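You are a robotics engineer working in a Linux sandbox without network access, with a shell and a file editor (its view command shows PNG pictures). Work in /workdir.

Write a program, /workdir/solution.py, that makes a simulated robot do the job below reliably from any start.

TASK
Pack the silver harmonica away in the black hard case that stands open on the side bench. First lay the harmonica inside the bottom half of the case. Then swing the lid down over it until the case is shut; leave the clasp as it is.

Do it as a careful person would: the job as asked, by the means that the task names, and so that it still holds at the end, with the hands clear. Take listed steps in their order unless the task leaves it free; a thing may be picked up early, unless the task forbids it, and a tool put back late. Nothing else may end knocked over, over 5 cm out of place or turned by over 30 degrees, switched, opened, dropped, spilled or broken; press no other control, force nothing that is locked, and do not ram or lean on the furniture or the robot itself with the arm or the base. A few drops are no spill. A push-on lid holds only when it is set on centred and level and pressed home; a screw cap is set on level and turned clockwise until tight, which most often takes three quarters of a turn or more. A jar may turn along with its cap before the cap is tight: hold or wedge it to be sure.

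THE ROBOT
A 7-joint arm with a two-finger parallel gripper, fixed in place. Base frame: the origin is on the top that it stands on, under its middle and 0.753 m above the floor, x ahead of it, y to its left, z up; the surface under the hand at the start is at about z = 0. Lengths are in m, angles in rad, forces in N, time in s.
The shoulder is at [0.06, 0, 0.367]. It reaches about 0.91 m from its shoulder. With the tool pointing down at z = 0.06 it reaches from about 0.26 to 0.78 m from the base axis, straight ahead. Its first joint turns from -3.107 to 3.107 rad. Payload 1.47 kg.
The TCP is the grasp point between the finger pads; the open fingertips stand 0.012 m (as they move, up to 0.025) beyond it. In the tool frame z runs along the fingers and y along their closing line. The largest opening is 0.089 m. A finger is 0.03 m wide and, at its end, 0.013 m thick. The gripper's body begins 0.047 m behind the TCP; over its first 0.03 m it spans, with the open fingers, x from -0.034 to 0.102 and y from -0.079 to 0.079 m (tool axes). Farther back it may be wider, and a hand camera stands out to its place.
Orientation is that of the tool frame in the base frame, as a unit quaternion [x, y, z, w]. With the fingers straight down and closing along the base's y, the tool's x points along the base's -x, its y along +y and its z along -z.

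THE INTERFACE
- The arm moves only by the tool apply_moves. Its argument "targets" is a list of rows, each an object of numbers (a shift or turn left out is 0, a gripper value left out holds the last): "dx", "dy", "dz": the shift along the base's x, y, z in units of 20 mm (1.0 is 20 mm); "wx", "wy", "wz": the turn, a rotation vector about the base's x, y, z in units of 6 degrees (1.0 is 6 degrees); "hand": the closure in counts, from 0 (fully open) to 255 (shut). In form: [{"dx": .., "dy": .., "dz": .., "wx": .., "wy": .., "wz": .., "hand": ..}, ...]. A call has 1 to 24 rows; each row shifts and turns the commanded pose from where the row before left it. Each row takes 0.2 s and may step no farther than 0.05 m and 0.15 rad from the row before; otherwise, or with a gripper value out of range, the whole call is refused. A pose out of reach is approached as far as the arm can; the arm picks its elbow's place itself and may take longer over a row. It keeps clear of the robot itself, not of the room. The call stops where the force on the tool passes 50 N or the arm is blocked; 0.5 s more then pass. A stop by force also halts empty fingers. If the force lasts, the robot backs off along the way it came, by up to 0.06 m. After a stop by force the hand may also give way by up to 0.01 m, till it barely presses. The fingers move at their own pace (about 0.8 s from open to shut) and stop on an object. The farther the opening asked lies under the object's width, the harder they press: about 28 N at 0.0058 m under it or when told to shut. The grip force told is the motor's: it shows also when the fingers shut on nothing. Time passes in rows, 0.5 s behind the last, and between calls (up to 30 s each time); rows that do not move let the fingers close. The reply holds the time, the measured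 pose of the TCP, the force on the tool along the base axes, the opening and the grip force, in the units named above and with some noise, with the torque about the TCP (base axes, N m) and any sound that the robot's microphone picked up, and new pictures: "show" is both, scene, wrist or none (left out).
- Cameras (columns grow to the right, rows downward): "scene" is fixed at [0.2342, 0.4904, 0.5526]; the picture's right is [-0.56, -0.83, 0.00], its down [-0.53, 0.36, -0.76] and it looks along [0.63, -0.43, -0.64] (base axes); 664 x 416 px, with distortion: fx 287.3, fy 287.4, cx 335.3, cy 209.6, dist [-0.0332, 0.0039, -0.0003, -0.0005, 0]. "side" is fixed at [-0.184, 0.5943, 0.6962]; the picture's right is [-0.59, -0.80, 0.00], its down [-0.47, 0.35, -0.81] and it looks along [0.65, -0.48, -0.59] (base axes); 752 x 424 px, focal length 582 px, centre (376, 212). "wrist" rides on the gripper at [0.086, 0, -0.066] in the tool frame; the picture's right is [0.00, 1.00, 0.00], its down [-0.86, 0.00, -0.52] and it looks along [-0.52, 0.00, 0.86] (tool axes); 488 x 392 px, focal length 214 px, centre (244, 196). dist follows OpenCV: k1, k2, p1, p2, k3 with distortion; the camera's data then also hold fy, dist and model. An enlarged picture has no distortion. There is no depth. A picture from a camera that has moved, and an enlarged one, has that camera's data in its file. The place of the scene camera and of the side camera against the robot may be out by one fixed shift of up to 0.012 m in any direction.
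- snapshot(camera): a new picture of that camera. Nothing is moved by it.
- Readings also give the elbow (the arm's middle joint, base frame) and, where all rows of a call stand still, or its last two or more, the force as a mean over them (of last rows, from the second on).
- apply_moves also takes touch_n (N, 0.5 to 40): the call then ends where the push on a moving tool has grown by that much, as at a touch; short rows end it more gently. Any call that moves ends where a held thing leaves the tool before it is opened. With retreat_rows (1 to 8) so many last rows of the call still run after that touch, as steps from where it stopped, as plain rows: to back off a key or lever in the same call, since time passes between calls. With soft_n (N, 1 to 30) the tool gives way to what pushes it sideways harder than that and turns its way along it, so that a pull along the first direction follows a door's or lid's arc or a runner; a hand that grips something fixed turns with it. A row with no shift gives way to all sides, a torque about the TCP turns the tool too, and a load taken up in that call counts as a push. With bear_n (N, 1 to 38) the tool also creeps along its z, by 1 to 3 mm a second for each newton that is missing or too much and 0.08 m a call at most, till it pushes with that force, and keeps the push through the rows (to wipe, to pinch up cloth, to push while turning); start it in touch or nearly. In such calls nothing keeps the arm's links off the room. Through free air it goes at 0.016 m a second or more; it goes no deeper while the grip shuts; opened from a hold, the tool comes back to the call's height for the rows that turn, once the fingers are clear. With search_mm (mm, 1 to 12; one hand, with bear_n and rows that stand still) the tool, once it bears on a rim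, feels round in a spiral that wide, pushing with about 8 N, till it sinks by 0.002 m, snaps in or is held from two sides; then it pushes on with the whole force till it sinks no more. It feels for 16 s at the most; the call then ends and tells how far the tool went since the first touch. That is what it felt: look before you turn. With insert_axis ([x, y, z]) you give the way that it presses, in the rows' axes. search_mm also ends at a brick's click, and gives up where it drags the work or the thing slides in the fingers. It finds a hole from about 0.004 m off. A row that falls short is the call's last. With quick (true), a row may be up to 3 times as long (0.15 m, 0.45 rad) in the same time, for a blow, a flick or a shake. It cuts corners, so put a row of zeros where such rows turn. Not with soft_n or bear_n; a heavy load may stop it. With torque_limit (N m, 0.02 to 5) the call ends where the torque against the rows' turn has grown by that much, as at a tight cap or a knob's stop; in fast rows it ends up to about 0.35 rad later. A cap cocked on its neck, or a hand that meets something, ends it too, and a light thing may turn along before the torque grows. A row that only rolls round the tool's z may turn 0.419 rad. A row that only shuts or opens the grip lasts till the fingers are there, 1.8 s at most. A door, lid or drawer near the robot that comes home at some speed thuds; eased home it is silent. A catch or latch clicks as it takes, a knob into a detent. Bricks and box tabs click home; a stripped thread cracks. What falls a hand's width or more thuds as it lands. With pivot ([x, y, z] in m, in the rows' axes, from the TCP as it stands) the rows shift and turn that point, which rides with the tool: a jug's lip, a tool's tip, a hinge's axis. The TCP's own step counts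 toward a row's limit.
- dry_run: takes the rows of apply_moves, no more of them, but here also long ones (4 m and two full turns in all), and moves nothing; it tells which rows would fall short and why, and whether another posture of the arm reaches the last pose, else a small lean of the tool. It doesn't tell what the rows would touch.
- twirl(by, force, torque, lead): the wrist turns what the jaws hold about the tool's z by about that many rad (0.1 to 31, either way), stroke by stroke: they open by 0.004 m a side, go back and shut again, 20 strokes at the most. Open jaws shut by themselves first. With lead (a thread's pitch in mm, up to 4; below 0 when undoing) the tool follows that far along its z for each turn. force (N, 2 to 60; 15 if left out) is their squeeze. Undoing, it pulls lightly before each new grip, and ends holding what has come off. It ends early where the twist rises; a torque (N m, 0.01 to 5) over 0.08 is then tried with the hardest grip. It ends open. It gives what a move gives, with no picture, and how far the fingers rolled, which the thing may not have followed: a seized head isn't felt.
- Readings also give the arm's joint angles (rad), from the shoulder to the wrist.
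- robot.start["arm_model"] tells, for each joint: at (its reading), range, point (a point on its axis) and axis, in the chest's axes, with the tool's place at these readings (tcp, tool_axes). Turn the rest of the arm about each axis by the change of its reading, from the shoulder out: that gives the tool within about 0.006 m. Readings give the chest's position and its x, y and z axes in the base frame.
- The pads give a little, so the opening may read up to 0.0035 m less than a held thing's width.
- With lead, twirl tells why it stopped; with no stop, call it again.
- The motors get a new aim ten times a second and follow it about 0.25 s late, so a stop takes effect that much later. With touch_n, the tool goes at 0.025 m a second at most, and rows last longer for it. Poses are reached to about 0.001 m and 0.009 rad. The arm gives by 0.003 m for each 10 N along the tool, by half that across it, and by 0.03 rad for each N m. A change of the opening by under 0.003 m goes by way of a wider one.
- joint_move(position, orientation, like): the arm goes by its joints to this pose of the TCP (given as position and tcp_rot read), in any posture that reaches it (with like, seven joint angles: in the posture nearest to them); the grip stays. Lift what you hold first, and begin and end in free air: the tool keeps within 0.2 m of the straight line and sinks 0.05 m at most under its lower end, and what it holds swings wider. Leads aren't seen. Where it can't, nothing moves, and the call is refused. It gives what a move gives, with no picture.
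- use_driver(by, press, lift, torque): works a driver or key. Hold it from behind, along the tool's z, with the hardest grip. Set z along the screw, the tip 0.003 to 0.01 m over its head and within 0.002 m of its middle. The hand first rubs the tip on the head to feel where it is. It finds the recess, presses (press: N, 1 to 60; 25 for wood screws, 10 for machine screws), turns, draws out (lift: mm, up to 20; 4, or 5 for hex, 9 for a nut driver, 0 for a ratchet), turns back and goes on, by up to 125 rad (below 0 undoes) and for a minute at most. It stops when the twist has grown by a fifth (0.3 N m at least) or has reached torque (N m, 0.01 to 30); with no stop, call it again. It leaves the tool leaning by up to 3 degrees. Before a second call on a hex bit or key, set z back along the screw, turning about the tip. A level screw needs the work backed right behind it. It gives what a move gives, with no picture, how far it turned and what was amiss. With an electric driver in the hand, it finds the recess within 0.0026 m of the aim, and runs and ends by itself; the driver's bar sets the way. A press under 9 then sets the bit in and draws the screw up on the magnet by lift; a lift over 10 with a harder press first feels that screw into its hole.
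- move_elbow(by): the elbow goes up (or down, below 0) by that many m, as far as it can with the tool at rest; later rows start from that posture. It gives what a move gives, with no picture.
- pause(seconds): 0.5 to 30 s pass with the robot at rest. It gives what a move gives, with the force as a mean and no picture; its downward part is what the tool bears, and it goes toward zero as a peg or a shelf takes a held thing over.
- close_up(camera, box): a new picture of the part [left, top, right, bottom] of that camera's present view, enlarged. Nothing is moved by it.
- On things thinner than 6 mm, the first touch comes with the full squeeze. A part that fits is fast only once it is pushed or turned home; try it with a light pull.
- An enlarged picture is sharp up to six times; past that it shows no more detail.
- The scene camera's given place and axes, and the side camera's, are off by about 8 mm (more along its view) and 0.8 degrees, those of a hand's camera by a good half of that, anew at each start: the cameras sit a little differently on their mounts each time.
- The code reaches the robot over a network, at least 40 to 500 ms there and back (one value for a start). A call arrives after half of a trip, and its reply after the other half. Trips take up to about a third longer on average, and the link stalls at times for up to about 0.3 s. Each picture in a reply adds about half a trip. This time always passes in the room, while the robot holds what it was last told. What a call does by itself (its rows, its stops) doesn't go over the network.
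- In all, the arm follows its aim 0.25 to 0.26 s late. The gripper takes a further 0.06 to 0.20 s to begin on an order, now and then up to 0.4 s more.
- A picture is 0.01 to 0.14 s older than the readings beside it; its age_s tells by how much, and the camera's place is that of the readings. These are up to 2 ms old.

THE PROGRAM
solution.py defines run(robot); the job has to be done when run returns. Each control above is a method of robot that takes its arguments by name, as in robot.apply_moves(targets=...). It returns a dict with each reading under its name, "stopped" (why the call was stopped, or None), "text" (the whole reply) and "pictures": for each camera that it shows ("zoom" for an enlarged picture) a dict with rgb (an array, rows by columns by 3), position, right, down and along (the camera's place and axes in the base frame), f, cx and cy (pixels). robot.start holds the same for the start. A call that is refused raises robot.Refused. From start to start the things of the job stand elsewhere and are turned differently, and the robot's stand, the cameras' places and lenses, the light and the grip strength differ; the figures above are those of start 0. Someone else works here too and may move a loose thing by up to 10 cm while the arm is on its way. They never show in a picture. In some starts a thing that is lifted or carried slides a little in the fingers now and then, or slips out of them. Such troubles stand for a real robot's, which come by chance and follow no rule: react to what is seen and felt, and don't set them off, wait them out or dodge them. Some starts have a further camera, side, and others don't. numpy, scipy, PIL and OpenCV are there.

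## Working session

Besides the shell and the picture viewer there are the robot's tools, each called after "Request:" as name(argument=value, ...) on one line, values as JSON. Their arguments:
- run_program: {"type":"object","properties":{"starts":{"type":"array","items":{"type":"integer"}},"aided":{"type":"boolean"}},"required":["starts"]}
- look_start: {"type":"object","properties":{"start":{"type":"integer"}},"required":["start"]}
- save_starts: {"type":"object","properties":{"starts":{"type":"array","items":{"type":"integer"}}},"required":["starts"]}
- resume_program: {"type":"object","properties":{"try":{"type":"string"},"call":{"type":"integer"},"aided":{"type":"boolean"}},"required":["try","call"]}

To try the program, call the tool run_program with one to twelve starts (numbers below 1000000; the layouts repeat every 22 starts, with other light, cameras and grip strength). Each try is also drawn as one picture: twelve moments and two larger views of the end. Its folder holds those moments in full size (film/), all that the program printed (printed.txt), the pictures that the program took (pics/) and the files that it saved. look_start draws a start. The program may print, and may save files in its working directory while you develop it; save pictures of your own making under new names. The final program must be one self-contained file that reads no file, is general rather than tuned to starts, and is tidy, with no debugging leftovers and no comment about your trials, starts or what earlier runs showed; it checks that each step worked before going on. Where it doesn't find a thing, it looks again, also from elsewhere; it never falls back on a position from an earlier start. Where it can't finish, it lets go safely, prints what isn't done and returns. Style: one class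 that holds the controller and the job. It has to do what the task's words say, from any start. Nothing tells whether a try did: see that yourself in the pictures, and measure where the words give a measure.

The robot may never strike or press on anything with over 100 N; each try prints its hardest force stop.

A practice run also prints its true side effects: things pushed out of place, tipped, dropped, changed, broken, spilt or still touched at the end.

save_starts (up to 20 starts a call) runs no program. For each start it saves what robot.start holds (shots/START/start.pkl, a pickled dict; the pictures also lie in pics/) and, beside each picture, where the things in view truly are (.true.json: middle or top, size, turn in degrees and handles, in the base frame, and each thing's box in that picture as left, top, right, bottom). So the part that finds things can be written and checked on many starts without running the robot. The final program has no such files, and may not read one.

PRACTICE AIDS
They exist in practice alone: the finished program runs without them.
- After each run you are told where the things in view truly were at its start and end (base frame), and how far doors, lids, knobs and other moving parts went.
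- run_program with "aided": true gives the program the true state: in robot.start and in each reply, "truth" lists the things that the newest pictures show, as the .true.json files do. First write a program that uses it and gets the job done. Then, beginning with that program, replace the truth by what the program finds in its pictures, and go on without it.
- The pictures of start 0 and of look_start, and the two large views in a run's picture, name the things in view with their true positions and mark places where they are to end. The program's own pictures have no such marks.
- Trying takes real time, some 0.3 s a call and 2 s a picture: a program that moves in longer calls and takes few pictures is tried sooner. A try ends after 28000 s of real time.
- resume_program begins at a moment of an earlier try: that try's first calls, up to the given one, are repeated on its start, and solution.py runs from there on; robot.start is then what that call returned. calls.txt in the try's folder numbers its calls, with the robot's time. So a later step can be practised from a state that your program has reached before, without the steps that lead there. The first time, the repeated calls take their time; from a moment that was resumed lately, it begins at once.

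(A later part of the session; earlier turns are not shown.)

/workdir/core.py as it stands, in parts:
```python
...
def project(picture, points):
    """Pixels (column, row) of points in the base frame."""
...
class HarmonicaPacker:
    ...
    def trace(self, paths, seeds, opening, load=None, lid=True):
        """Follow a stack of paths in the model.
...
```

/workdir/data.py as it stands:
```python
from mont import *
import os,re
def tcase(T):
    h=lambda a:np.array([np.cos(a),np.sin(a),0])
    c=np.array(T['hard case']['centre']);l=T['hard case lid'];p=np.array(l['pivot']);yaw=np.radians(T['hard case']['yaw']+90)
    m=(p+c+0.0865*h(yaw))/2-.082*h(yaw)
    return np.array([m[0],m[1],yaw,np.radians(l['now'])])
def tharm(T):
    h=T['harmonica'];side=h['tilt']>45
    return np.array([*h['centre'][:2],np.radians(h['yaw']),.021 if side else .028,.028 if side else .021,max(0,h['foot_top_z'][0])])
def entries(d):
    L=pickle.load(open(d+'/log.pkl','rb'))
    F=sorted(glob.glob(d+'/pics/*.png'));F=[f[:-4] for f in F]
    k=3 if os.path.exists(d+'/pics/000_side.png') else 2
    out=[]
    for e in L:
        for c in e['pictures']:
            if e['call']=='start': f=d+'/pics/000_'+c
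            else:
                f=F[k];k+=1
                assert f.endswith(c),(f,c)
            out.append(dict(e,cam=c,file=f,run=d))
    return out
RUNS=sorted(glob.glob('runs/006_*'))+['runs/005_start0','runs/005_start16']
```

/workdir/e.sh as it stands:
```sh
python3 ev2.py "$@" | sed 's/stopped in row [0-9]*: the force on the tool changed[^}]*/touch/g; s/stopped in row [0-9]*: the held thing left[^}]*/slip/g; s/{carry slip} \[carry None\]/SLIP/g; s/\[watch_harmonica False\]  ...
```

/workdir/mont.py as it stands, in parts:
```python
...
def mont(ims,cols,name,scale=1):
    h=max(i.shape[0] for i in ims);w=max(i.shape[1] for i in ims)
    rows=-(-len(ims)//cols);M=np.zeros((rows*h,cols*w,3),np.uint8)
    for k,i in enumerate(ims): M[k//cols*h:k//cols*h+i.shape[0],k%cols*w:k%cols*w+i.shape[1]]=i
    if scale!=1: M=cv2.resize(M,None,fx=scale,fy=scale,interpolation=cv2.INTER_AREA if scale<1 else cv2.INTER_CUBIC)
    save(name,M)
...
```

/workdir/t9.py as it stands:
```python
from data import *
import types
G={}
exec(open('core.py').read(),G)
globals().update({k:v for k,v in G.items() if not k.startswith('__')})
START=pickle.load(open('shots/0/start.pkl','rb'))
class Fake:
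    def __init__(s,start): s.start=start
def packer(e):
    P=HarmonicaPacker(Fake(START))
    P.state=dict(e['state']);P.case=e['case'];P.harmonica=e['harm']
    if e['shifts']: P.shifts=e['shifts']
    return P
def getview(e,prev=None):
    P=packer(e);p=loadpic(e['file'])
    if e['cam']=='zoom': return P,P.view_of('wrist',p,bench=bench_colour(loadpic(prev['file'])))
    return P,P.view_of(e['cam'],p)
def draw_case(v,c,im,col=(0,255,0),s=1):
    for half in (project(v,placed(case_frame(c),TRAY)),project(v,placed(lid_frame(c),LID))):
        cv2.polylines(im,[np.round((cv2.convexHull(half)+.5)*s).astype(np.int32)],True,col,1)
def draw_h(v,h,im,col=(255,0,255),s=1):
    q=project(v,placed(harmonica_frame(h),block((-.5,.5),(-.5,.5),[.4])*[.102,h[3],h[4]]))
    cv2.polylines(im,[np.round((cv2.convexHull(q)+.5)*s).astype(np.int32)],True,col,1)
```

```bash
cd /workdir && grep -l NOSIDE runs/023_*/trace.txt; ./e.sh runs/023_*; grep -v "pic \|agree\|fit \|shifts\|rails\|sight_h\|follow_c" runs/023_start118/trace.txt | sed 's/w \(0\.[0-9]*\) \[[^]]*\]/w \1/' | cut -c1-150 | sed -n 6,50p
```

```text
runs/023_start115/trace.txt
runs/023_start121/trace.txt
023_start113 i.89 w.96 w.97 i.97 room19 {swing_lid heard: thud touch} lid-0.0183
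023_start114 i.97 w.98 w.98 SLIP i.96 w.97 w.98 i.98 room20 w.91 w.98 i.98 room20 lid-0.0091
023_start115 i.98 w.90 w.88 i.87 room16 {swing_lid heard: thud touch} lid-0.0717
023_start116 i.99 w.98 w.99 SLIP i.99 w.99 w.99 SLIP i.94 room-22 w.97 w.85 i.88 room18 lid-0.0517
023_start117 i.99 w.99 w.00 MISS i.95 w.99 w.99 i.97 room19 lid-0.0861
023_start118 i.94 w.96 w.93 i.99 room14 lid-0.0272
023_start119 i.97 w.99 w.99 i.97 room17 lid-0.015
023_start120 i.96 w.98 w.17 MISS i.94 w.83 w.95 SLIP i.64 w.79 w.94 SLIP i.69 w.81 w.91 i.98 room13 lid-0.0143
023_start121 i.97 w.97 w.00 MISS i.96 w.97 w.98 i.92 room19 lid-0.0533
6 find_case apply t13 [0.3087, 0.2408, 0.3389] F [-0.3, 0.6, 0.3] w 0.0886
>> find_case view C [0.3634, 0.2894, 0.4767, 1.5589] H None
10 inspect joint t20 [0.4363, 0.4306, 0.2602] F [-0.6, -0.7, 0.1] w 0.0886
11 inspect apply t22 [0.4361, 0.4292, 0.2596] F [0.3, 0.5, -0.5] w 0.0886
>> inspect True C [0.3634, 0.2894, 0.4767, 1.5589] H [0.4517, 0.4445, 0.6798, 0.028, 0.021, 0.0] room -0.1265
   grasp [0.0, -0.349, 0.0, 0.0] crowd 0.00
14 pick apply t34 [0.4356, 0.4289, 0.27] F [-0.2, -0.5, -0.7] w 0.0886
15 pick joint t36 [0.4568, 0.4482, 0.275] F [0.3, -0.3, 0.3] w 0.0886
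16 pick apply t38 [0.4557, 0.4482, 0.2758] F [-0.4, -0.4, -0.1] w 0.0886
18 pick apply t40 [0.4557, 0.4482, 0.2758] F [0.5, -0.1, -0.3] w 0.0522
19 pick apply t41 [0.4568, 0.4468, 0.1625] F [-0.6, -1.2, -0.2] w 0.0522
>> watch_harmonica True C [0.3634, 0.2894, 0.4767, 1.5589] H [0.452, 0.4445, 0.6619, 0.028, 0.021, 0.0]
21 pick apply t44 [0.4576, 0.4516, 0.0712] F [-0.2, 0.1, 0.1] w 0.0522
>> watch_harmonica True C [0.3634, 0.2894, 0.4767, 1.5589] H [0.4529, 0.4463, 0.6935, 0.028, 0.021, 0.0]
23 pick apply t45 [0.4576, 0.4492, 0.0614] F [0.8, -0.3, -0.4] w 0.0522
24 pick apply t47 [0.4573, 0.4506, 0.0309] F [0.8, -0.5, 0.4] w 0.0522
25 pick apply t49 [0.4574, 0.4507, 0.0311] F [0.0, -0.2, 0.3] w 0.0278
>> pick pose C [0.3634, 0.2894, 0.4767, 1.5589] H [0.4529, 0.4463, 0.6935, 0.028, 0.021, 0.0]
27 carry apply t60 [0.3022, 0.4189, 0.0697] F [-0.2, 0.7, -0.4] w 0.0278
>> case_has_moved False C [0.3634, 0.2894, 0.4767, 1.5589] H [0.3031, 0.4126, 0.6935, 0.028, 0.021, 0.0]
31 carry apply t64 [0.3474, 0.2881, 0.0721] F [0.5, 0.0, -1.1] w 0.0278
>> case_has_moved False C [0.3634, 0.2894, 0.4767, 1.5589] H [0.3529, 0.2852, 0.6935, 0.028, 0.021, 0.0]
>> carry pose C [0.3634, 0.2894, 0.4767, 1.5589] H [0.3529, 0.2852, 0.6935, 0.028, 0.021, 0.0]
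35 lay_down apply t67 [0.3493, 0.2877, 0.057] F [-0.5, -0.2, -0.1] w 0.0278
36 lay_down apply t70 [0.3495, 0.2875, 0.037] F [-1.1, -0.4, 0.7] w 0.0278 stopped in row 12: the force on the tool changed by as much as was ask
>> lay_down True C [0.3634, 0.2894, 0.4767, 1.5589] H [0.3529, 0.2852, 0.6935, 0.028, 0.021, 0.0]
37 start apply t71 [0.3494, 0.2875, 0.037] F [0.0, -1.1, -0.4] w 0.0453
38 start apply t73 [0.3484, 0.2867, 0.088] F [1.0, -0.3, -0.5] w 0.0453
39 inspect apply t76 [0.3487, 0.2852, 0.2709] F [0.4, -0.1, -0.1] w 0.0453
40 inspect joint t78 [0.3509, 0.2769, 0.3352] F [0.3, 0.1, 1.2] w 0.0453
41 inspect apply t79 [0.3497, 0.2768, 0.3347] F [-0.1, 0.4, 0.0] w 0.0453
>> inspect True C [0.3628, 0.2904, 0.4721, 1.5465] H [0.3562, 0.2842, 2.546, 0.028, 0.021, 0.0065] room 0.0140
44 swing_lid apply t85 [0.3498, 0.2768, 0.3347] F [-0.5, -1.2, -0.2] w 0.0
45 swing_lid joint t89 [0.4846, 0.3532, 0.2836] F [0.5, -0.6, -0.1] w 0.0
46 swing_lid apply t90 [0.4843, 0.3519, 0.2825] F [0.2, -0.5, -0.1] w 0.0
>> case_has_moved False C [0.3628, 0.2904, 0.4721, 1.5465] H [0.3562, 0.2842, 2.546, 0.028, 0.021, 0.0065]
51 swing_lid apply t96 [0.485, 0.3533, 0.1735] F [0.7, -0.7, -0.9] w 0.0
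52 swing_lid apply t97 [0.4851, 0.3533, 0.1735] F [1.3, -0.3, 0.0] w 0.0
>> case_has_moved False C [0.3628, 0.2904, 0.4721, 1.5465] H [0.3562, 0.2842, 2.546, 0.028, 0.021, 0.0065]
56 swing_lid apply t103 [0.3217, 0.2683, 0.1005] F [0.7, -0.1, -0.9] w 0.0
57 swing_lid apply t105 [0.3165, 0.2667, 0.0824] F [-0.3, 0.1, 0.2] w 0.0
58 swing_lid apply t110 [0.3171, 0.2657, 0.0651] F [-0.9, -0.3, 2.4] w 0.0
59 swing_lid apply t111 [0.3172, 0.2657, 0.0651] F [0.6, -1.2, 1.5] w 0.0 stopped in row 2: the force on the tool changed by as much as was aske
60 swing_lid apply t113 [0.3167, 0.2656, 0.1048] F [0.5, 1.1, -0.4] w 0.0
>> swing_lid True C [0.3628, 0.2904, 0.4721, 1.5465] H [0.3562, 0.2842, 2.546, 0.028, 0.021, 0.0065]
```

```bash
cd /workdir && cat > t19.py <<'E'
exec(open('t9.py').read())
import sys
d=sys.argv[1];ims=[]
for e in entries(d):
    if e['n']<int(sys.argv[2]) or e['cam']=='zoom': continue
    P,v=getview(e);s=4
    c=project(v,np.r_[e['case'][:2],.03][None])[0];r=int(v['f']*.14/np.linalg.norm(np.r_[e['case'][:2],.03]-v['position']))
    im=cv2.resize(v['rgb'],None,fx=s,fy=s,interpolation=cv2.INTER_CUBIC);draw_h(v,e['harm'],im,s=s)
    im=np.pad(im,((r*s*3,)*2,(r*s*3,)*2,(0,0)));x,y=(np.clip(c,-r,[v['rgb'].shape[1]+r,v['rgb'].shape[0]+r])*s).astype(int)+r*s*3
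    ims.append(lab(cv2.resize(im[y-r*s:y+r*s,x-r*s:x+r*s],(330,330),interpolation=cv2.INTER_AREA),'%d %s %s'%(e['n'],e['cam'],e['tag'])))
mont(ims,5,'m1')
E
python3 t19.py runs/023_start118 40
```

```text
(no output)
```

View /workdir/pics/m1.png

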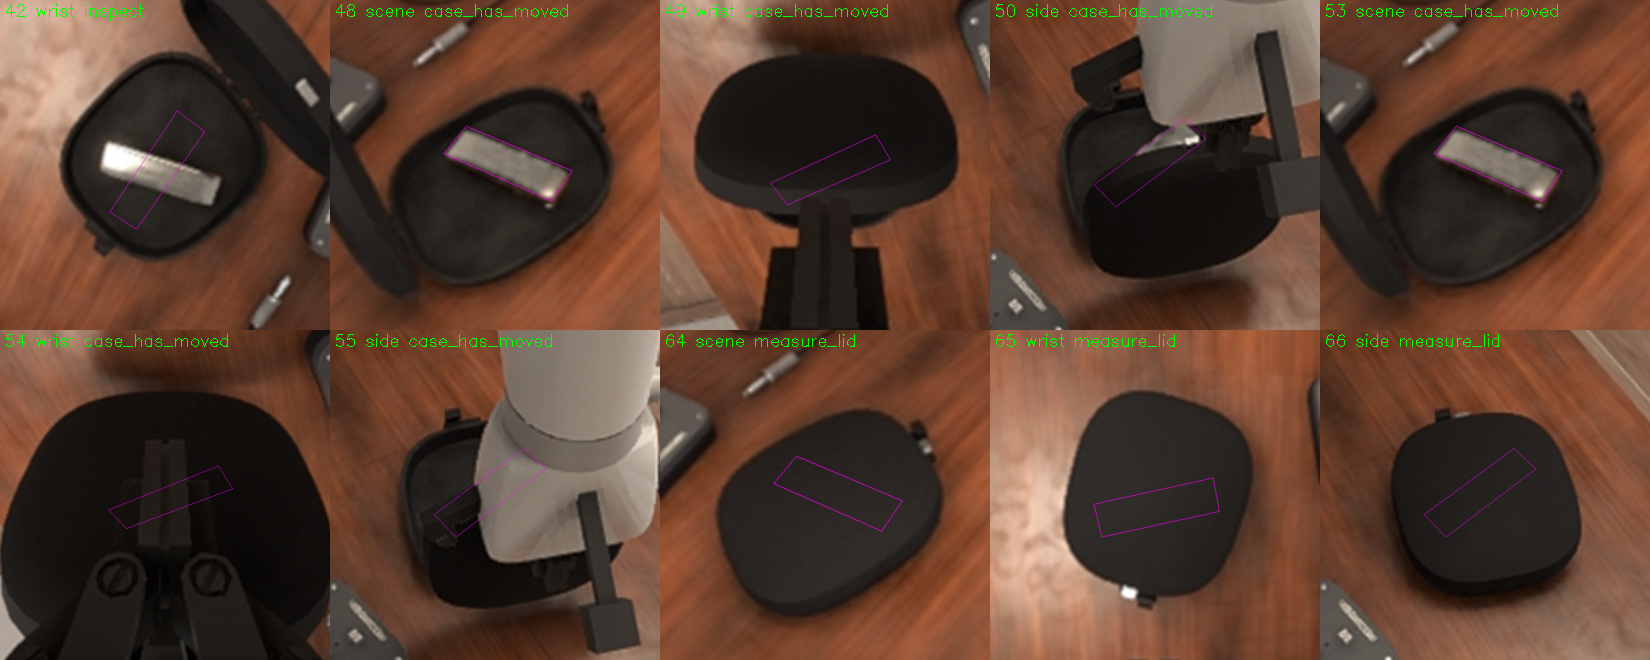

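```bash
cd /workdir && python3 - <<'E'
import glob,re,numpy as np
for f in sorted(glob.glob('runs/*/trace.txt')):
    T=open(f).read()
    i=T.rfind('>> lay_down')
    if i<0 or '>> swing' not in T: continue
    H=[np.array(eval(m)) for m in re.findall(r'TRUE H (\[.*?\])',T[i:])]
    if H:
        d=np.linalg.norm(H[-1]-H[0])
        print(f[5:-10],'%.3f'%d,end=' | ')
print()
for f in sorted(glob.glob('runs/023*/trace.txt')):
    T=open(f).read();print(f[5:-10],re.findall(r'>> inspect True C \[(.*?), (.*?),.* H \[(.*?), (.*?),',T)[-1])
E
sed -n 55,62p runs/023_start118/calls.txt; ls runs/023_start118/film
```

```text
009_start11 0.000 | 009_start13 0.000 | 009_start4 0.000 | 009_start5 0.000 | 009_start6 0.000 | 009_start7 0.000 | 009_start9 0.001 | 010_start18 0.030 | 010_start19 0.000 | 010_start20 0.000 | 010_start3 0.000 | 010_start4 0.000 | 010_start5 0.000 | 011_start4 0.000 | 012_start10 0.000 | 012_start11 0.000 | 014_start10 0.000 | 015_start10 0.000 | 016_start1 0.000 | 016_start13 0.000 | 016_start7 0.019 | 017_start4 0.000 | 018_start10 0.000 | 019_start13 0.000 | 
023_start113 ('0.2915', '0.236', '0.2922', '0.2337')
023_start114 ('0.2736', '0.1903', '0.2726', '0.1914')
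023_start115 ('0.3509', '0.2829', '0.3512', '0.2894')
023_start116 ('0.1909', '0.2767', '0.1942', '0.2807')
023_start117 ('0.2842', '0.3382', '0.2856', '0.3405')
023_start118 ('0.3628', '0.2904', '0.3562', '0.2842')
023_start119 ('0.2379', '0.3145', '0.2347', '0.3177')
023_start120 ('0.3031', '0.3503', '0.2882', '0.3483')
023_start121 ('0.2324', '0.257', '0.2364', '0.2615')
55 97.7 s snapshot
56 103.4 s apply_moves
57 104.8 s apply_moves
58 110.2 s apply_moves
59 111.3 s apply_moves
60 112.8 s apply_moves
61 115.7 s apply_moves
62 116.8 s joint_move
00_0s.png
01_12s.png
02_21s.png
03_41s.png
04_55s.png
05_65s.png
06_76s.png
07_89s.png
08_96s.png
09_103s.png
10_117s.png
11_119s.png
```

```bash
cd /workdir && ls && cat build.sh && wc -l head.py eye.py arm.py see.py job.py tail.py dev.py
```

```text
__pycache__
arm.py
build.sh
core.py
data.py
dev.py
dev_aided.py
dev_truth.py
e.sh
ev.py
ev2.py
exp.py
eye.py
hd.pkl
hd.py
head.py
job.py
kin.py
maps.py
mkexp.py
mont.py
o1
o2
offl.py
old
pics
reach.py
runs
s.sh
see.py
shots
solution.py
start0
t1.py
t10.py
t11.py
t12.py
t13.py
t14.py
t15.py
t16.py
t17.py
t18.py
t19.py
t2.py
t3.py
t4.py
t5.py
t6.py
t7.py
t8.py
t9.py
tab.py
tail.py
tiptest.py
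util.py
#!/bin/bash
# usage: build.sh final|dev [noside]
cd /workdir
(cat head.py eye.py arm.py; echo; cat see.py job.py) > core.py
if [ "$1" = final ]; then cat core.py tail.py > solution.py; else cat core.py dev.py > solution.py; [ "$2" = noside ] && echo "NO_SIDE=True" >> solution.py; fi
python3 -m py_compile solution.py && wc -l solution.py
  168 head.py
  216 eye.py
  375 arm.py
  197 see.py
  167 job.py
    2 tail.py
   79 dev.py
 1204 total
```

```bash
cd /workdir && cat head.py eye.py arm.py
```

```text
"""Lay the harmonica in the open hard case and swing the lid shut."""
import itertools

import cv2
import numpy as np
from scipy import ndimage, optimize
from scipy.spatial.transform import Rotation

UP = np.array([0.0, 0.0, 1.0])

# The things of the job (m). A case is (x, y, heading of the hinge, lid angle);
# a harmonica is (x, y, heading, width, height, level that it rests on).
HARMONICA = (0.102, 0.028, 0.021)
CASE_HALF = (0.081, 0.073)
CASE_RIM = 0.020
CASE_FLOOR = 0.0065
CASE_SHUT = 0.040
HINGE = 0.083
LID_DEPTH = 0.028
CLASP = (np.array([-0.089, -0.008, 0.0]), np.array([0.012, 0.022, 0.03]))
CLUTTER = 0.046

# The robot: its plate (middle, half size), the foot of the post on it, and in the tool frame
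# the hand as balls (x, y, z, radius), its camera, and the outline of an open finger as that camera sees it.
PLATE = (np.array([0.0, 0.04, 0.085]), np.array([0.135, 0.172, 0.015]))
POST = np.array([-0.1, 0.175, 0.1])
HAND_BALLS = np.array(
    [(0, side * y, z, r) for side in (-1, 1)
     for y, z, r in ((0.072, -0.068, 0.018), (0.05, -0.05, 0.017), (0.02, -0.078, 0.037), (0.018, -0.12, 0.04))]
    + [(0, 0, -0.165, 0.055), (0, 0, -0.21, 0.052), (0, 0, -0.26, 0.055),
       (-0.038, 0, -0.09, 0.022), (-0.038, 0, -0.112, 0.022), (0.093, 0, -0.078, 0.024), (0.062, 0, -0.107, 0.016)])
CAMERA = np.array([0.086, 0.0, -0.066])
CAMERA_AIM = np.array([-0.33, 0.0, 0.944])
FINGER_EDGE = np.array([(-0.0145, 0.0445, -0.025), (-0.0145, 0.0445, 0.011), (0.0145, 0.0445, 0.011),
                        (0.0145, 0.0516, 0.011), (0.0145, 0.0535, -0.025)])
MAX_OPENING = 0.089
FINGERTIP = 0.025
REACH = 1.05

# The map of the bench: the x (and y) of its cells.
MAP = np.arange(-1.2, 1.2, 0.005)


# ---- Geometry ----

def heading(angle):
    return np.array([np.cos(angle), np.sin(angle), 0.0])


def wrap(angle):
    return (angle + np.pi) % (2 * np.pi) - np.pi


def turn(vector):
    return Rotation.from_rotvec(vector).as_matrix()


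def frame(axes, origin):
    pose = np.eye(4)
    pose[:3, :3], pose[:3, 3] = axes, origin
    return pose


def shifted(pose, shift):
    return frame(pose[:3, :3], pose[:3, 3] + shift)


def placed(pose, points):
    """Points of a frame (or of a stack of frames) in the base frame."""
    return points @ np.swapaxes(pose[..., :3, :3], -1, -2) + pose[..., None, :3, 3]


def block(*sides):
    """The points of a lattice, from its values along each axis."""
    return np.stack(np.meshgrid(*sides, indexing="ij"), -1).reshape(-1, len(sides))


def hand_axes(yaw, pitch=0.0):
    """Fingers down with the camera side toward yaw; pitch swings the fingers toward that side."""
    return turn(UP * yaw) @ turn([0, -pitch, 0]) @ np.diag([1.0, -1.0, -1.0])


def glide(start, end, steps, spin=0.0):
    """Even steps from one pose to another; spin is the turn about the vertical, which may exceed a half turn."""
    rest = Rotation.from_matrix(turn(-UP * spin) @ end[:3, :3] @ start[:3, :3].T).as_rotvec()
    share = np.arange(1, steps + 1)[:, None] / steps
    poses = np.tile(np.eye(4), (steps, 1, 1))
    poses[:, :3, :3] = turn(share * UP * spin) @ turn(share * rest) @ start[:3, :3]
    poses[:, :3, 3] = start[:3, 3] + share * (end[:3, 3] - start[:3, 3])
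    return poses


def box_distance(points, middle, half):
    out = np.abs(points - middle) - half
    return np.linalg.norm(np.maximum(out, 0), axis=-1) + np.minimum(out.max(axis=-1), 0)


def case_frame(case):
    """Origin under the middle of the bottom half, x toward the hinge."""
    return frame(turn(UP * case[2]), [case[0], case[1], 0.0])


def lid_frame(case):
    """Origin on the hinge; the lid lies along -x and bulges along z."""
    return case_frame(case) @ frame(turn([0, case[3], 0]), [HINGE, 0.0, CASE_RIM])


def rim_distance(case, points):
    """About how far points lie outside the outline of the bottom half, seen from above."""
    local = placed(np.linalg.inv(case_frame(case)), points)[..., :2]
    return (np.cbrt((np.abs(local / CASE_HALF) ** 3).sum(-1)) - 1) * CASE_HALF[1]


def lid_distance(case, points):
    """About how far points lie outside the lid."""
    along, aside, deep = np.moveaxis(placed(np.linalg.inv(lid_frame(case)), points), -1, 0)
    width = CASE_HALF[1] + 0.003
    across = np.cbrt(np.abs((along + HINGE) * width / HINGE) ** 3 + np.abs(aside) ** 3)
    return box_distance(np.stack([across, deep], -1), [0.0, LID_DEPTH / 2], [width, LID_DEPTH / 2])


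def shell(rings):
    """Points on one half of the case, from the scale and the height of its rings."""
    around = np.array([heading(angle)[:2] for angle in np.linspace(0, 2 * np.pi, 28, endpoint=False)])
    outline = np.sign(around) * np.abs(around) ** (2 / 3) * CASE_HALF
    return np.vstack([np.c_[scale * outline, np.full(len(outline), height)] for scale, height in rings])


TRAY = shell([(0.97, 0.002), (1.0, 0.012), (1.0, CASE_RIM)])
LINING = shell([(scale, CASE_FLOOR) for scale in (0.2, 0.45, 0.7)])
LID = shell([(1.0, 0.0), (0.97, 0.012), (0.77, 0.021), (0.35, 0.026)]) * [0.97, 1.01, 1] - [HINGE, 0, 0]
CORNERS = block(*[(-0.5, 0.5)] * 3) * HARMONICA
OUTLINE = block(np.linspace(-0.5, 0.5, 9), (-0.5, 0.5), [0]) * HARMONICA
CELLS = block(MAP, MAP, [0]).reshape(len(MAP), len(MAP), 3)


def harmonica_frame(harmonica):
    x, y, yaw, _, height, level = harmonica
    return frame(turn(UP * yaw), [x, y, level + height / 2])


def room_in_case(case, body):
    """The least gap between the inside of the case's wall and a harmonica with this frame."""
    return -rim_distance(case, placed(body, CORNERS)).max() - 0.005


def resting_level(case, harmonica):
    """The level of the underside of a harmonica that lies in the case, leans on its rim, or lies on the bench."""
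    body = harmonica_frame(harmonica)
    if room_in_case(case, body) > -0.004:
        return CASE_FLOOR
    return 0.75 * CASE_RIM if rim_distance(case, placed(body, OUTLINE)).min() < -0.007 else 0.0


def on_its_side(harmonica):
    return harmonica[4] > harmonica[3]


def on_map(layer, points):
    return ndimage.map_coordinates(layer, np.moveaxis(points[..., :2] - MAP[0], -1, 0) / (MAP[1] - MAP[0]),
                                   order=1, mode="nearest")


def depth_within(region):
    """How far each cell of the map lies inside a region; below zero outside it."""
    return (ndimage.distance_transform_edt(region) - ndimage.distance_transform_edt(~region)) * (MAP[1] - MAP[0])


# ---- Pictures ----

def project(picture, points):
    """Pixels (column, row) of points in the base frame."""
    rays = (points - picture["position"]) @ np.array([picture["right"], picture["down"], picture["along"]]).T
    x, y = np.moveaxis(rays[..., :2] / np.maximum(rays[..., 2:], 0.005), -1, 0)
    if picture.get("dist") is not None:
        k1, k2, p1, p2, k3 = picture["dist"]
        square = np.minimum(x * x + y * y, 4.0)
        gain = 1 + square * (k1 + square * (k2 + square * k3)) + 2 * (p1 * y + p2 * x)
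        x, y = x * gain + p2 * square, y * gain + p1 * square
    pixels = np.stack([x * picture["f"] + picture["cx"], y * picture.get("fy", picture["f"]) + picture["cy"]], -1)
    return np.clip(pixels - 0.5, -3000, 3000).astype(np.float32)


def sample(picture, layer, points):
    """A layer of a picture at a table of points; zero outside the picture."""
    return cv2.remap(layer, project(picture, points), None, cv2.INTER_LINEAR)


def paint(canvas, pixels, value):
    """Fill the convex hull of the pixels."""
    hull = cv2.convexHull(pixels.astype(np.float32))
    cv2.fillConvexPoly(canvas, np.round(16 * hull).astype(np.int32), value, shift=4)


def bench_colour(picture):
    """The colour of the wooden bench, which is the largest warmly coloured thing in view."""
    pixels = cv2.blur(picture["rgb"].astype(np.float32), (5, 5))[::3, ::3].reshape(-1, 3) + 1
    warmth = pixels[:, 0] / (pixels[:, 1] + 2)
    return np.median(pixels[warmth >= min(1.4, np.quantile(warmth, 0.95))], axis=0)


def make_view(picture, blockers, bench, case):
    """A picture with the layers that the finders work on.

    clear: 1 where no blocker (a convex cloud of points) hides the room; black: from -1 to 1, and 0 where hidden;
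    grey: 0 for the bench's hue and about 1 for none; light: the log of the brightness against the bench's.
    """
    clear = np.ones(picture["rgb"].shape[:2], np.float32)
    for cloud in blockers:
        ahead = cloud[(cloud - picture["position"]) @ picture["along"] > 0.02]
        if len(ahead):
            paint(clear, project(picture, ahead), 0.0)
    rgb = cv2.GaussianBlur(picture["rgb"].astype(np.float32), (0, 0), 0.6)
    glow = np.maximum(rgb @ [3, -2, 0], rgb[..., 1]) / (bench @ [3, -2, 0])
    limit = 0.32
    if case is not None:
        shades = sample(picture, (glow * clear).astype(np.float32), placed(case_frame(case), LINING)[None])
        shades = shades[(shades > 0.05) & (shades < 0.4)]
        if len(shades) > 20:
            limit = max(limit, 1.45 * np.median(shades))
    tones = np.log((rgb + 5) / (bench + 5))
    layers = {"clear": clear, "black": clear * np.clip(3 * (1 - glow / limit), -1, 1),
              "grey": tones @ [-2, 1, 1], "light": tones[..., 1]}
    return dict(picture, **{name: layer.astype(np.float32) for name, layer in layers.items()})


def glare(view, wood):
    """The bright, pale parts of a view that join the wood with no edge between."""
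    slope = ndimage.maximum_filter(sum(np.hypot(*np.gradient(view[name])) for name in ("light", "grey")), 3)
    smooth = (view["clear"] > 0) & (slope < 0.1) & (view["light"] > 0) & (np.abs(view["grey"] - 0.55) < 0.55)
    return ndimage.binary_closing(ndimage.binary_propagation(wood & smooth, mask=smooth), iterations=3)


def cells_showing(view, region):
    """The cells of the map that lie, with the air just over them, within a region of a view."""
    region = region.astype(np.float32)
    return ndimage.binary_opening(sample(view, region, CELLS) * sample(view, region, CELLS + 0.03 * UP) > 0.5)


def polish(score, start, steps):
    """Climb to the nearest peak of a score, and give it with its height; values with a step of zero stay."""
    free = np.diag(steps)[np.flatnonzero(steps)]
    simplex = np.vstack([np.zeros(len(free)), np.eye(len(free))]) - 0.25
    best = optimize.minimize(lambda change: -score(start + change @ free), simplex[0], method="Nelder-Mead",
                             options={"initial_simplex": simplex, "xatol": 0.03, "fatol": np.inf})
    return start + best.x @ free, -best.fun


def lens_shift(pictures, tool):
    """How far the hand's camera sits from its given place (tool axes), from the outline of the open fingers.

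    The pictures show the fingers against different backgrounds; the last was taken with the tool at the given pose.
    """
    light = np.max([picture["rgb"][..., 0] / bench_colour(picture)[0] for picture in pictures], axis=0)
    edges = np.hypot(*np.gradient(cv2.GaussianBlur(np.clip(light, 0.55, 0.9).astype(np.float32), (0, 0), 1.5)))
    outline = np.vstack([np.linspace(a, b, 10)[1:-1] for a, b in zip(FINGER_EDGE, FINGER_EDGE[1:])])
    outline = np.vstack([outline, outline * [1, -1, 1]])

    def match(shifts):
        return 10 * sample(pictures[-1], edges, placed(tool, outline - shifts[:, None])).mean(1)

    shifts = block(*[np.arange(-0.015, 0.016, 0.0015)] * 3)
    shift, quality = polish(lambda trial: match(trial[None])[0], shifts[match(shifts).argmax()], (0.001,) * 3)
    return shift if quality > 0.45 else np.zeros(3)


def case_match(view, case, margin=0.0, layer="black"):
    """The sum of a layer within the case's outline, as a share of its size; black in a margin counts against it."""
    distance = (np.r_[case[:2], 0.03] - view["position"]) @ view["along"]
    if distance < 0.05:
        return 0.0
    scale = view["f"] / distance
    band = int(margin * scale)
    halves = [project(view, placed(case_frame(case), TRAY)), project(view, placed(lid_frame(case), LID))]
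    low = np.maximum(np.vstack(halves).min(0).astype(int) - band - 1, 0)
    high = np.maximum(np.vstack(halves).max(0).astype(int) + band + 2, 0)
    patch = view[layer][low[1]:high[1], low[0]:high[0]]
    if not patch.size:
        return 0.0
    inside = np.zeros(patch.shape, np.uint8)
    for half in halves:
        paint(inside, half - low, 1)
    total = patch[inside > 0].sum()
    if band:
        total -= np.maximum(patch[cv2.dilate(inside, np.ones((2 * band + 1,) * 2, np.uint8)) > inside], 0).sum()
    return total / (0.03 * scale ** 2)


def fit_case(views, case, steps=(0.01, 0.01, 0.12, 0.0), margin=0.0):
    return polish(lambda trial: sum(case_match(view, trial, margin) for view in views), case, steps)


def case_agreement(views, case):
    """How black the part of the case's outline that the views show is, from -1 to 1."""
    shown = sum(case_match(view, case, layer="clear") for view in views)
    return sum(case_match(view, case) for view in views) / max(shown, 0.1)


def search_case(views, middle, reach, lid):
    """The case within reach of the middle that best explains the black in the views, and its score."""
    spots = block(*[np.arange(-reach, reach, 0.02)] * 2, [0])
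    spots = spots[np.linalg.norm(spots, axis=1) < reach] + np.r_[middle, 0]
    inside = spots[:, None] + block((-0.04, 0, 0.04), (-0.04, 0, 0.04), [CASE_RIM])
    blackness = sum(sample(view, view["black"], inside).mean(1) for view in views)
    trials = [np.array([*spots[index, :2], yaw, lid])
              for index in np.argsort(-blackness)[:40] for yaw in np.radians(range(0, 360, 20))]
    scores = [sum(case_match(view, trial, 0.015) for view in views) for trial in trials]
    fits = [fit_case(views, trials[index], margin=0.015) for index in np.argsort(scores)[-3:]]
    return max(fits, key=lambda fit: fit[1])


def camera_shift(view, case):
    """The shift of a fixed camera's given place that makes it show the case where it is known to be."""
    def match(shift):
        return case_match(dict(view, position=view["position"] + shift), case) - 100 * shift @ shift

    across = np.array([view["right"], view["down"]])
    return polish(lambda shift: match(shift @ across), np.zeros(2), (0.01, 0.01))[0] @ across


def harmonica_match(view, harmonica):
    """How well a grey plate with an edge all round shows at the harmonica's top, from 0 to 1."""
    top = shifted(harmonica_frame(harmonica), (harmonica[4] / 2 - 0.002) * UP)
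    half = np.array([HARMONICA[0] - 0.004, harmonica[3] - 0.003, 0]) / 2
    run = np.linspace(-0.9, 0.9, 12)
    sides = half * [block(run, [-1], [0]), block(run, [1], [0]), block([-1], 0.7 * run, [0]), block([1], 0.7 * run, [0])]
    step = max(0.002, 1.3 * np.linalg.norm(top[:3, 3] - view["position"]) / view["f"])
    outward = step * np.array([[0, -1, 0], [0, 1, 0], [-1, 0, 0], [1, 0, 0]])[:, None]
    face = half * block(run, (-0.6, -0.2, 0.2, 0.6), [0]).reshape(4, -1, 3)
    points = placed(top, np.vstack([sides - outward, sides + outward, face]))
    clear, grey, light = (sample(view, view[name], points).reshape(3, 4, -1) for name in ("clear", "grey", "light"))
< truncated lines 332-514 >
... * np.maximum(np.abs(roll) - 2.8, 0)
                + 3 * np.maximum(bend - 2.8, 0) + 2 * np.maximum(0.9 - bend, 0) + np.maximum(-0.5 - back, 0))

    @staticmethod
    def tightness(gaps, wanted=0.025):
        return 100 * np.maximum(wanted - gaps, 0)

    def ranked(self, gaps, costs, wanted=0.025, least=0.008):
        """Indices of the usable choices, best first; a gap under the wanted one costs extra."""
        return [index for index in np.argsort(costs + self.tightness(gaps, wanted)) if gaps[index] >= least]

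    # ---- Moving ----

    @property
    def tool(self):
        return frame(Rotation.from_quat(self.state["tcp_rot"]).as_matrix(), self.state["position"])

    @property
    def joints(self):
        return np.array(self.state["joint angles"])

    def rows(self, poses, stride=None):
        """Rows that lead through the poses, cut into steps no longer than stride if that is given."""
        rows, last = [], self.tool
        for pose in poses:
            shift = pose[:3, 3] - last[:3, 3]
            twist = Rotation.from_matrix(pose[:3, :3] @ last[:3, :3].T).as_rotvec()
            steps = 1 if stride is None else int(max(np.linalg.norm(shift) / stride, np.linalg.norm(twist) / 0.12)) + 1
            values = np.r_[shift / 0.02, np.degrees(twist) / 6] / steps
            rows += [dict(zip(("dx", "dy", "dz", "wx", "wy", "wz"), values.tolist()))] * steps
            last = pose
        return rows

    def move(self, poses, stride=0.03, **options):
        """Go through the poses and come to rest; False if the arm stopped or fell short."""
        rows = self.rows(poses, stride) + [{"dz": 0.0}] * 2
        for first in range(0, len(rows), 24):
            self.state = self.robot.apply_moves(targets=rows[first:first + 24], **options)
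            if self.state["stopped"]:
                return False
        return np.linalg.norm(self.tool[:3, 3] - poses[-1][:3, 3]) < 0.008

    def can_follow(self, poses):
        return "fall short:" not in self.robot.dry_run(targets=self.rows(poses))["text"]

    def set_opening(self, opening):
        counts = float(np.clip(255 * (1 - opening / MAX_OPENING), 0, 255))
        self.state = self.robot.apply_moves(targets=[{"hand": counts}] * 3)

    def rise(self, height):
        """Take the hand up to this height by a way that keeps clear of the lid."""
        tool = self.tool
        if tool[2, 3] >= height - 0.01:
            return
        outward = (tool[:3, 3] - self.shoulder) * [1, 1, 0]
        ways = [0 * UP, -0.2 * outward, 0.4 * outward, -0.15 * tool[:3, 2] * [1, 1, 0]]
        paths = [glide(tool, shifted(tool, way + UP * (height - tool[2, 3])), 8) for way in ways]
        gaps = self.trace(paths, self.joints, self.state["grip_width"])[0]
        best = np.argmax(np.minimum(gaps, 0.02) - 0.001 * np.arange(len(ways)))
        self.move(paths[best][-1:])

    def travel(self, pose, joints):
        """Go to a pose in the given posture, by way of a height that clears the lid; False if refused."""
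        self.rise(0.27)
        try:
            self.state = self.robot.joint_move(
                position=pose[:3, 3].tolist(), orientation=Rotation.from_matrix(pose[:3, :3]).as_quat().tolist(),
                like=joints.tolist())
        except self.robot.Refused:
            return False
        return not self.state["stopped"] and self.move([pose])

    # ---- Planning ----

    def plan_views(self, target, distance):
        """Poses and postures, best first, from which the hand's camera sees the target past the lid."""
        azimuth = np.arctan2(*(target - self.shoulder)[1::-1])
        poses, costs = [], []
        for swing, pitch in itertools.product(np.radians(range(-150, 151, 30)), np.radians(range(-10, 61, 10))):
            axes = hand_axes(azimuth + swing, pitch)
            sight = axes @ CAMERA_AIM
            back = max(distance, (0.26 + (axes @ CAMERA)[2] - target[2]) / -sight[2])
            eye = target - back * sight
            hidden = 0.0
            if self.case is not None:
                hidden = max(0.0, 0.075 - lid_distance(self.case, np.linspace(target, eye, 20)).min())
            poses.append(frame(axes, eye - axes @ CAMERA))
            costs.append(0.15 * abs(swing) + 0.3 * abs(pitch) + 2 * np.arccos(-sight[2]) ** 2 + 20 * hidden)
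        gaps, strain, joints, _ = self.trace(np.array(poses)[:, None], None, MAX_OPENING)
        return [(poses[index], joints[index]) for index in self.ranked(gaps, costs + strain, 0.05, 0.03)]

    def grasp_pose(self, harmonica, flip, pitch, offset, skew):
        """The hand across the harmonica, offset along it, with the fingertips just over what it rests on."""
        x, y, yaw, _, _, level = harmonica
        axes = hand_axes(yaw + flip + skew, pitch)
        origin = np.array([x, y, 0.0]) + offset * heading(yaw + flip) - 0.018 * axes[:, 2]
        origin[2] = level + 0.003 + FINGERTIP * np.cos(pitch) + 0.015 * abs(np.sin(pitch))
        return frame(axes, origin)

    def load_pose(self, harmonica, grasp, flip, offset, skew):
        """The harmonica in the tool frame, once the closing fingers have squared it up."""
        body = harmonica_frame(harmonica)
        yaw = harmonica[2] + flip
        middle = body[:3, 3] + offset * (heading(yaw) - heading(yaw + skew))
        return np.linalg.inv(grasp) @ frame(turn(UP * (yaw + skew)), middle)

    @staticmethod
    def grasp_opening(harmonica, skew):
        return min(MAX_OPENING, (harmonica[3] + 0.03 * abs(np.sin(skew))) / np.cos(skew) + 0.024)

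    def space(self, outline):
        """The least gap between an outline on the bench (or each of a stack) and the case or other things."""
        return np.minimum(rim_distance(self.case, outline), on_map(self.from_clutter, outline)).min(-1)

    def plan_grasps(self, harmonica):
        """Grasps, best first, that the arm reaches from above and that let it lay the harmonica in the case."""
        offsets = (0, -0.012, 0.012, -0.024, 0.024, -0.034, 0.034)
        for skews in ((0,), (-20, 20), (-35, 35), (-50, 50)):
            choices = list(itertools.product((0.0, np.pi), np.radians(range(-20, 56, 5)), offsets, np.radians(skews)))
            grasps = np.array([self.grasp_pose(harmonica, *choice) for choice in choices])
            opening = self.grasp_opening(harmonica, choices[-1][3])
            paths = [glide(shifted(grasp, UP * (0.31 - grasp[2, 3])), grasp, 8) for grasp in grasps]
            gaps, strain, first, _ = self.trace(paths, None, opening)
            gaps[self.crowding(grasps, opening) > 0.5] = -1.0
            costs = strain + [2 * abs(pitch) + 30 * abs(offset) for _, pitch, offset, _ in choices]
            totals, laying = {}, {}
            for index in self.ranked(gaps, costs):
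                flip, pitch, offset, skew = choices[index]
                load = self.load_pose(harmonica, grasps[index], flip, offset, skew)
                if skew and self.space(placed(grasps[index] @ load, OUTLINE)) < 0.012:
                    continue
                if (flip, pitch) not in laying and len(laying) < 10:
                    laying[flip, pitch] = self.plan_places(load, harmonica[4])
                    if laying[flip, pitch]:
                        totals[index] = costs[index] + self.tightness(gaps[index]) + laying[flip, pitch][0][1]
            for index in sorted(totals, key=totals.get):
                yield choices[index], paths[index][0], first[index]

    def way_out(self, harmonica):
        """The shift that takes the harmonica toward the middle of the case if it is over it, else into the open.

        One that stands on its side goes crosswise, which tips it over.
        """
        body = harmonica_frame(harmonica)
        angles = np.radians((90, 270) if on_its_side(harmonica) else range(0, 360, 15))
        ways = np.array([heading(harmonica[2] + angle) for angle in angles])
        inward = ways[:, :2] @ (self.case[:2] - harmonica[:2])
        if rim_distance(self.case, body[None, :3, 3])[0] < 0:
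            return max(inward.max(), 0.02) * ways[inward.argmax()]
        ways *= 0.025 if on_its_side(harmonica) else 0.045
        outline = placed(body, OUTLINE) + ways[:, None]
        space = np.min([self.space(outline), on_map(self.from_edge, outline).min(1),
                        lid_distance(self.case, outline + 0.08 * UP).min(1) - 0.02], axis=0)
        radii = np.linalg.norm((body[:3, 3] + ways - self.shoulder)[:, :2], axis=1)
        return ways[np.argmax(np.minimum(space, 0.04) - 0.5 * np.maximum(np.abs(radii - 0.5) - 0.2, 0))]

    def plan_drags(self, harmonica):
        """Paths and first postures, best first, on which the shut fingertips bear on the harmonica and draw it free."""
        way = self.way_out(harmonica)
        paths, costs = [], []
        for swing, pitch, offset in itertools.product(
                np.radians(range(-180, 180, 30)), np.radians(range(-36, 61, 12)), (0, -0.02, 0.02, -0.038, 0.038)):
            axes = hand_axes(self.azimuth(harmonica) + swing, pitch)
            spot = placed(harmonica_frame(harmonica), np.array([[offset, 0, harmonica[4] / 2]]))[0]
            touch = frame(axes, spot - axes @ [-0.0145 * np.sign(pitch), 0, FINGERTIP])
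            entry = glide(shifted(touch, UP * (0.34 - touch[2, 3])), touch, 8)
            paths.append(np.vstack([entry, [shifted(touch, way)]]))
            costs.append(2 * abs(pitch) + 30 * abs(offset) + 0.15 * abs(swing))
        gaps, strain, first, _ = self.trace(paths, None, 0.0)
        return [(paths[index], first[index]) for index in self.ranked(gaps, costs + strain)]

    def plan_places(self, load, height):
        """Tool poses and their costs, best first, that lay the load down near the middle of the case."""
        poses, costs = [], []
        for yaw, (back, aside), roll in itertools.product(
                np.radians(range(0, 360, 15)), ((0, 0), (0.01, 0), (0.02, 0), (0.008, 0.01), (0.008, -0.01)),
                (0, -0.17, 0.17)):
            middle = [-back, aside, CASE_FLOOR + height / 2 + 0.018 * abs(roll)]
            spot = case_frame(self.case) @ frame(turn(UP * yaw) @ turn([roll, 0, 0]), middle)
            room = room_in_case(self.case, spot)
            if room > 0.008:
                poses.append(spot @ np.linalg.inv(load))
                costs.append(10 * np.hypot(back, aside) + 60 * max(0.018 - room, 0) + 4 * abs(roll))
        gaps, strain, _, _ = self.trace([[pose, shifted(pose, 0.05 * UP)] for pose in poses], None, 0.045)
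        costs += strain
        return [(poses[index], costs[index] + self.tightness(gaps[index])) for index in self.ranked(gaps, costs)]

    def hazard(self, track):
        """A cost for carrying along a track from which a slip would land on other things or off the bench."""
        risk = (np.clip(1 - on_map(self.from_clutter, track) / 0.05, 0, 1)
                + 4 * np.clip(1 - on_map(self.from_edge, track) / 0.07, 0, 1) ** 2)
        return 15 * risk[1:] @ np.linalg.norm(np.diff(track[:, :2], axis=0), axis=1)

    def plan_carries(self, start, joints, load, places):
        """Paths, best first, that take the load to one of the places, low over the bench and round the lid."""
        detours = [[]] + [[(ahead, side * aside) for ahead, aside in corners] for side in (-1, 1) for corners in (
            [(-0.03, 0.15)], [(0.05, 0.2)], [(0.17, 0.19), (0.02, 0.17)], [(0.2, 0.23), (0.0, 0.21)])]
        share = np.linspace(0, 1, 17)
        middle = (start @ load)[:3, 3]
        near = lid_distance(self.case, middle + np.array([[0, 0, 0.08], [0.001, 0, 0.08], [0, 0.001, 0.08]]))
        away = np.r_[near[1:] - near[0], 0] / 0.001 * np.clip(0.1 - near[0], 0, 0.03)
        paths, costs = [], []
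        for (place, cost), detour, lift in itertools.product(places, detours, (0.04, 0.06, 0.12, 0.21)):
            corners = placed(case_frame(self.case), np.array([(*corner, 0) for corner in detour]).reshape(-1, 3))
            corners = np.vstack([start[:3, 3] + away, corners, place[:3, 3]])[:, :2]
            run = np.r_[0, np.cumsum(np.linalg.norm(np.diff(corners, axis=0), axis=1) + 1e-6)]
            track = np.c_[np.interp(share * run[-1], run, corners[:, 0]), np.interp(share * run[-1], run, corners[:, 1])]
            level = max(start[2, 3] + lift, place[2, 3] + 0.03)
            spin = Rotation.from_matrix(place[:3, :3] @ start[:3, :3].T).as_rotvec()[2]
            for whole, order in itertools.product((spin, spin - np.copysign(2 * np.pi, spin)), (0, 1, 2)):
                turns = np.vstack([[start], glide(start, place, 48, whole)])
                progress = (np.minimum(1.6 * share, 1), share, np.maximum(1.6 * share - 0.6, 0))[order]
                across = turns[np.round(48 * progress).astype(int)]
                across[:, :2, 3], across[:, 2, 3] = track, level
                path = np.vstack([glide(start, across[0], 3)[:-1], across, glide(across[-1], place, 3)])
                paths.append(path)
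                costs.append(cost + 8 * lift + 2 * run[-1] + 0.15 * abs(whole) + self.hazard((across @ load)[:, :3, 3]))
        order = np.argsort(costs)
        for first in range(0, len(order), 400):
            batch = order[first:first + 400]
            gaps, strain, _, _ = self.trace(np.array(paths)[batch, :-1], joints, HARMONICA[1], load)
            totals = np.array(costs)[batch] + strain
            yield from (paths[batch[index]] for index in self.ranked(gaps, totals)[:6])

    def plan_swings(self):
        """Paths and first postures, best first, on which the shut fingertips push the lid down from behind."""
        opened = self.case[3]
        base = case_frame(self.case)
        angles = np.linspace(opened + 0.42, 0.27, 14)
        paths, costs = [], []
        outward = np.arctan2(*(base[:3, 3] - self.shoulder)[1::-1])
        for yaw, lean, aside, radius in itertools.product(
                np.radians(range(0, 360, 30)), np.radians([0, 12, 24, 36]), (0, -0.025, 0.025), (0.14, 0.125)):
            axes = turn(lean * heading(outward + np.pi / 2)) @ hand_axes(self.case[2] + yaw)
            tips = np.c_[HINGE - radius * np.cos(angles), np.full(14, aside), CASE_RIM + radius * np.sin(angles)]
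            path = [frame(axes, tip - FINGERTIP * axes[:, 2]) for tip in placed(base, tips)]
            entry = glide(shifted(path[0], UP * (0.32 - path[0][2, 3])), path[0], 4)
            paths.append(np.vstack([entry, path[1:], [shifted(path[-1], -0.02 * UP)]]))
            costs.append(2 * lean + 20 * abs(aside) + 10 * (0.14 - radius) + 0.1 * abs(np.sin(2 * yaw)))
        paths = np.array(paths)
        entry_gaps, entry_strain, first, behind = self.trace(paths[:, :4], None, 0.0)
        gaps, strain, _, _ = self.trace(paths[:, 4:], behind, 0.0, lid=False)
        costs += np.maximum(entry_strain, strain)
        usable = self.ranked(np.minimum(entry_gaps + 0.008, gaps), costs, least=0.012)
        return [(paths[index], first[index]) for index in usable]
```

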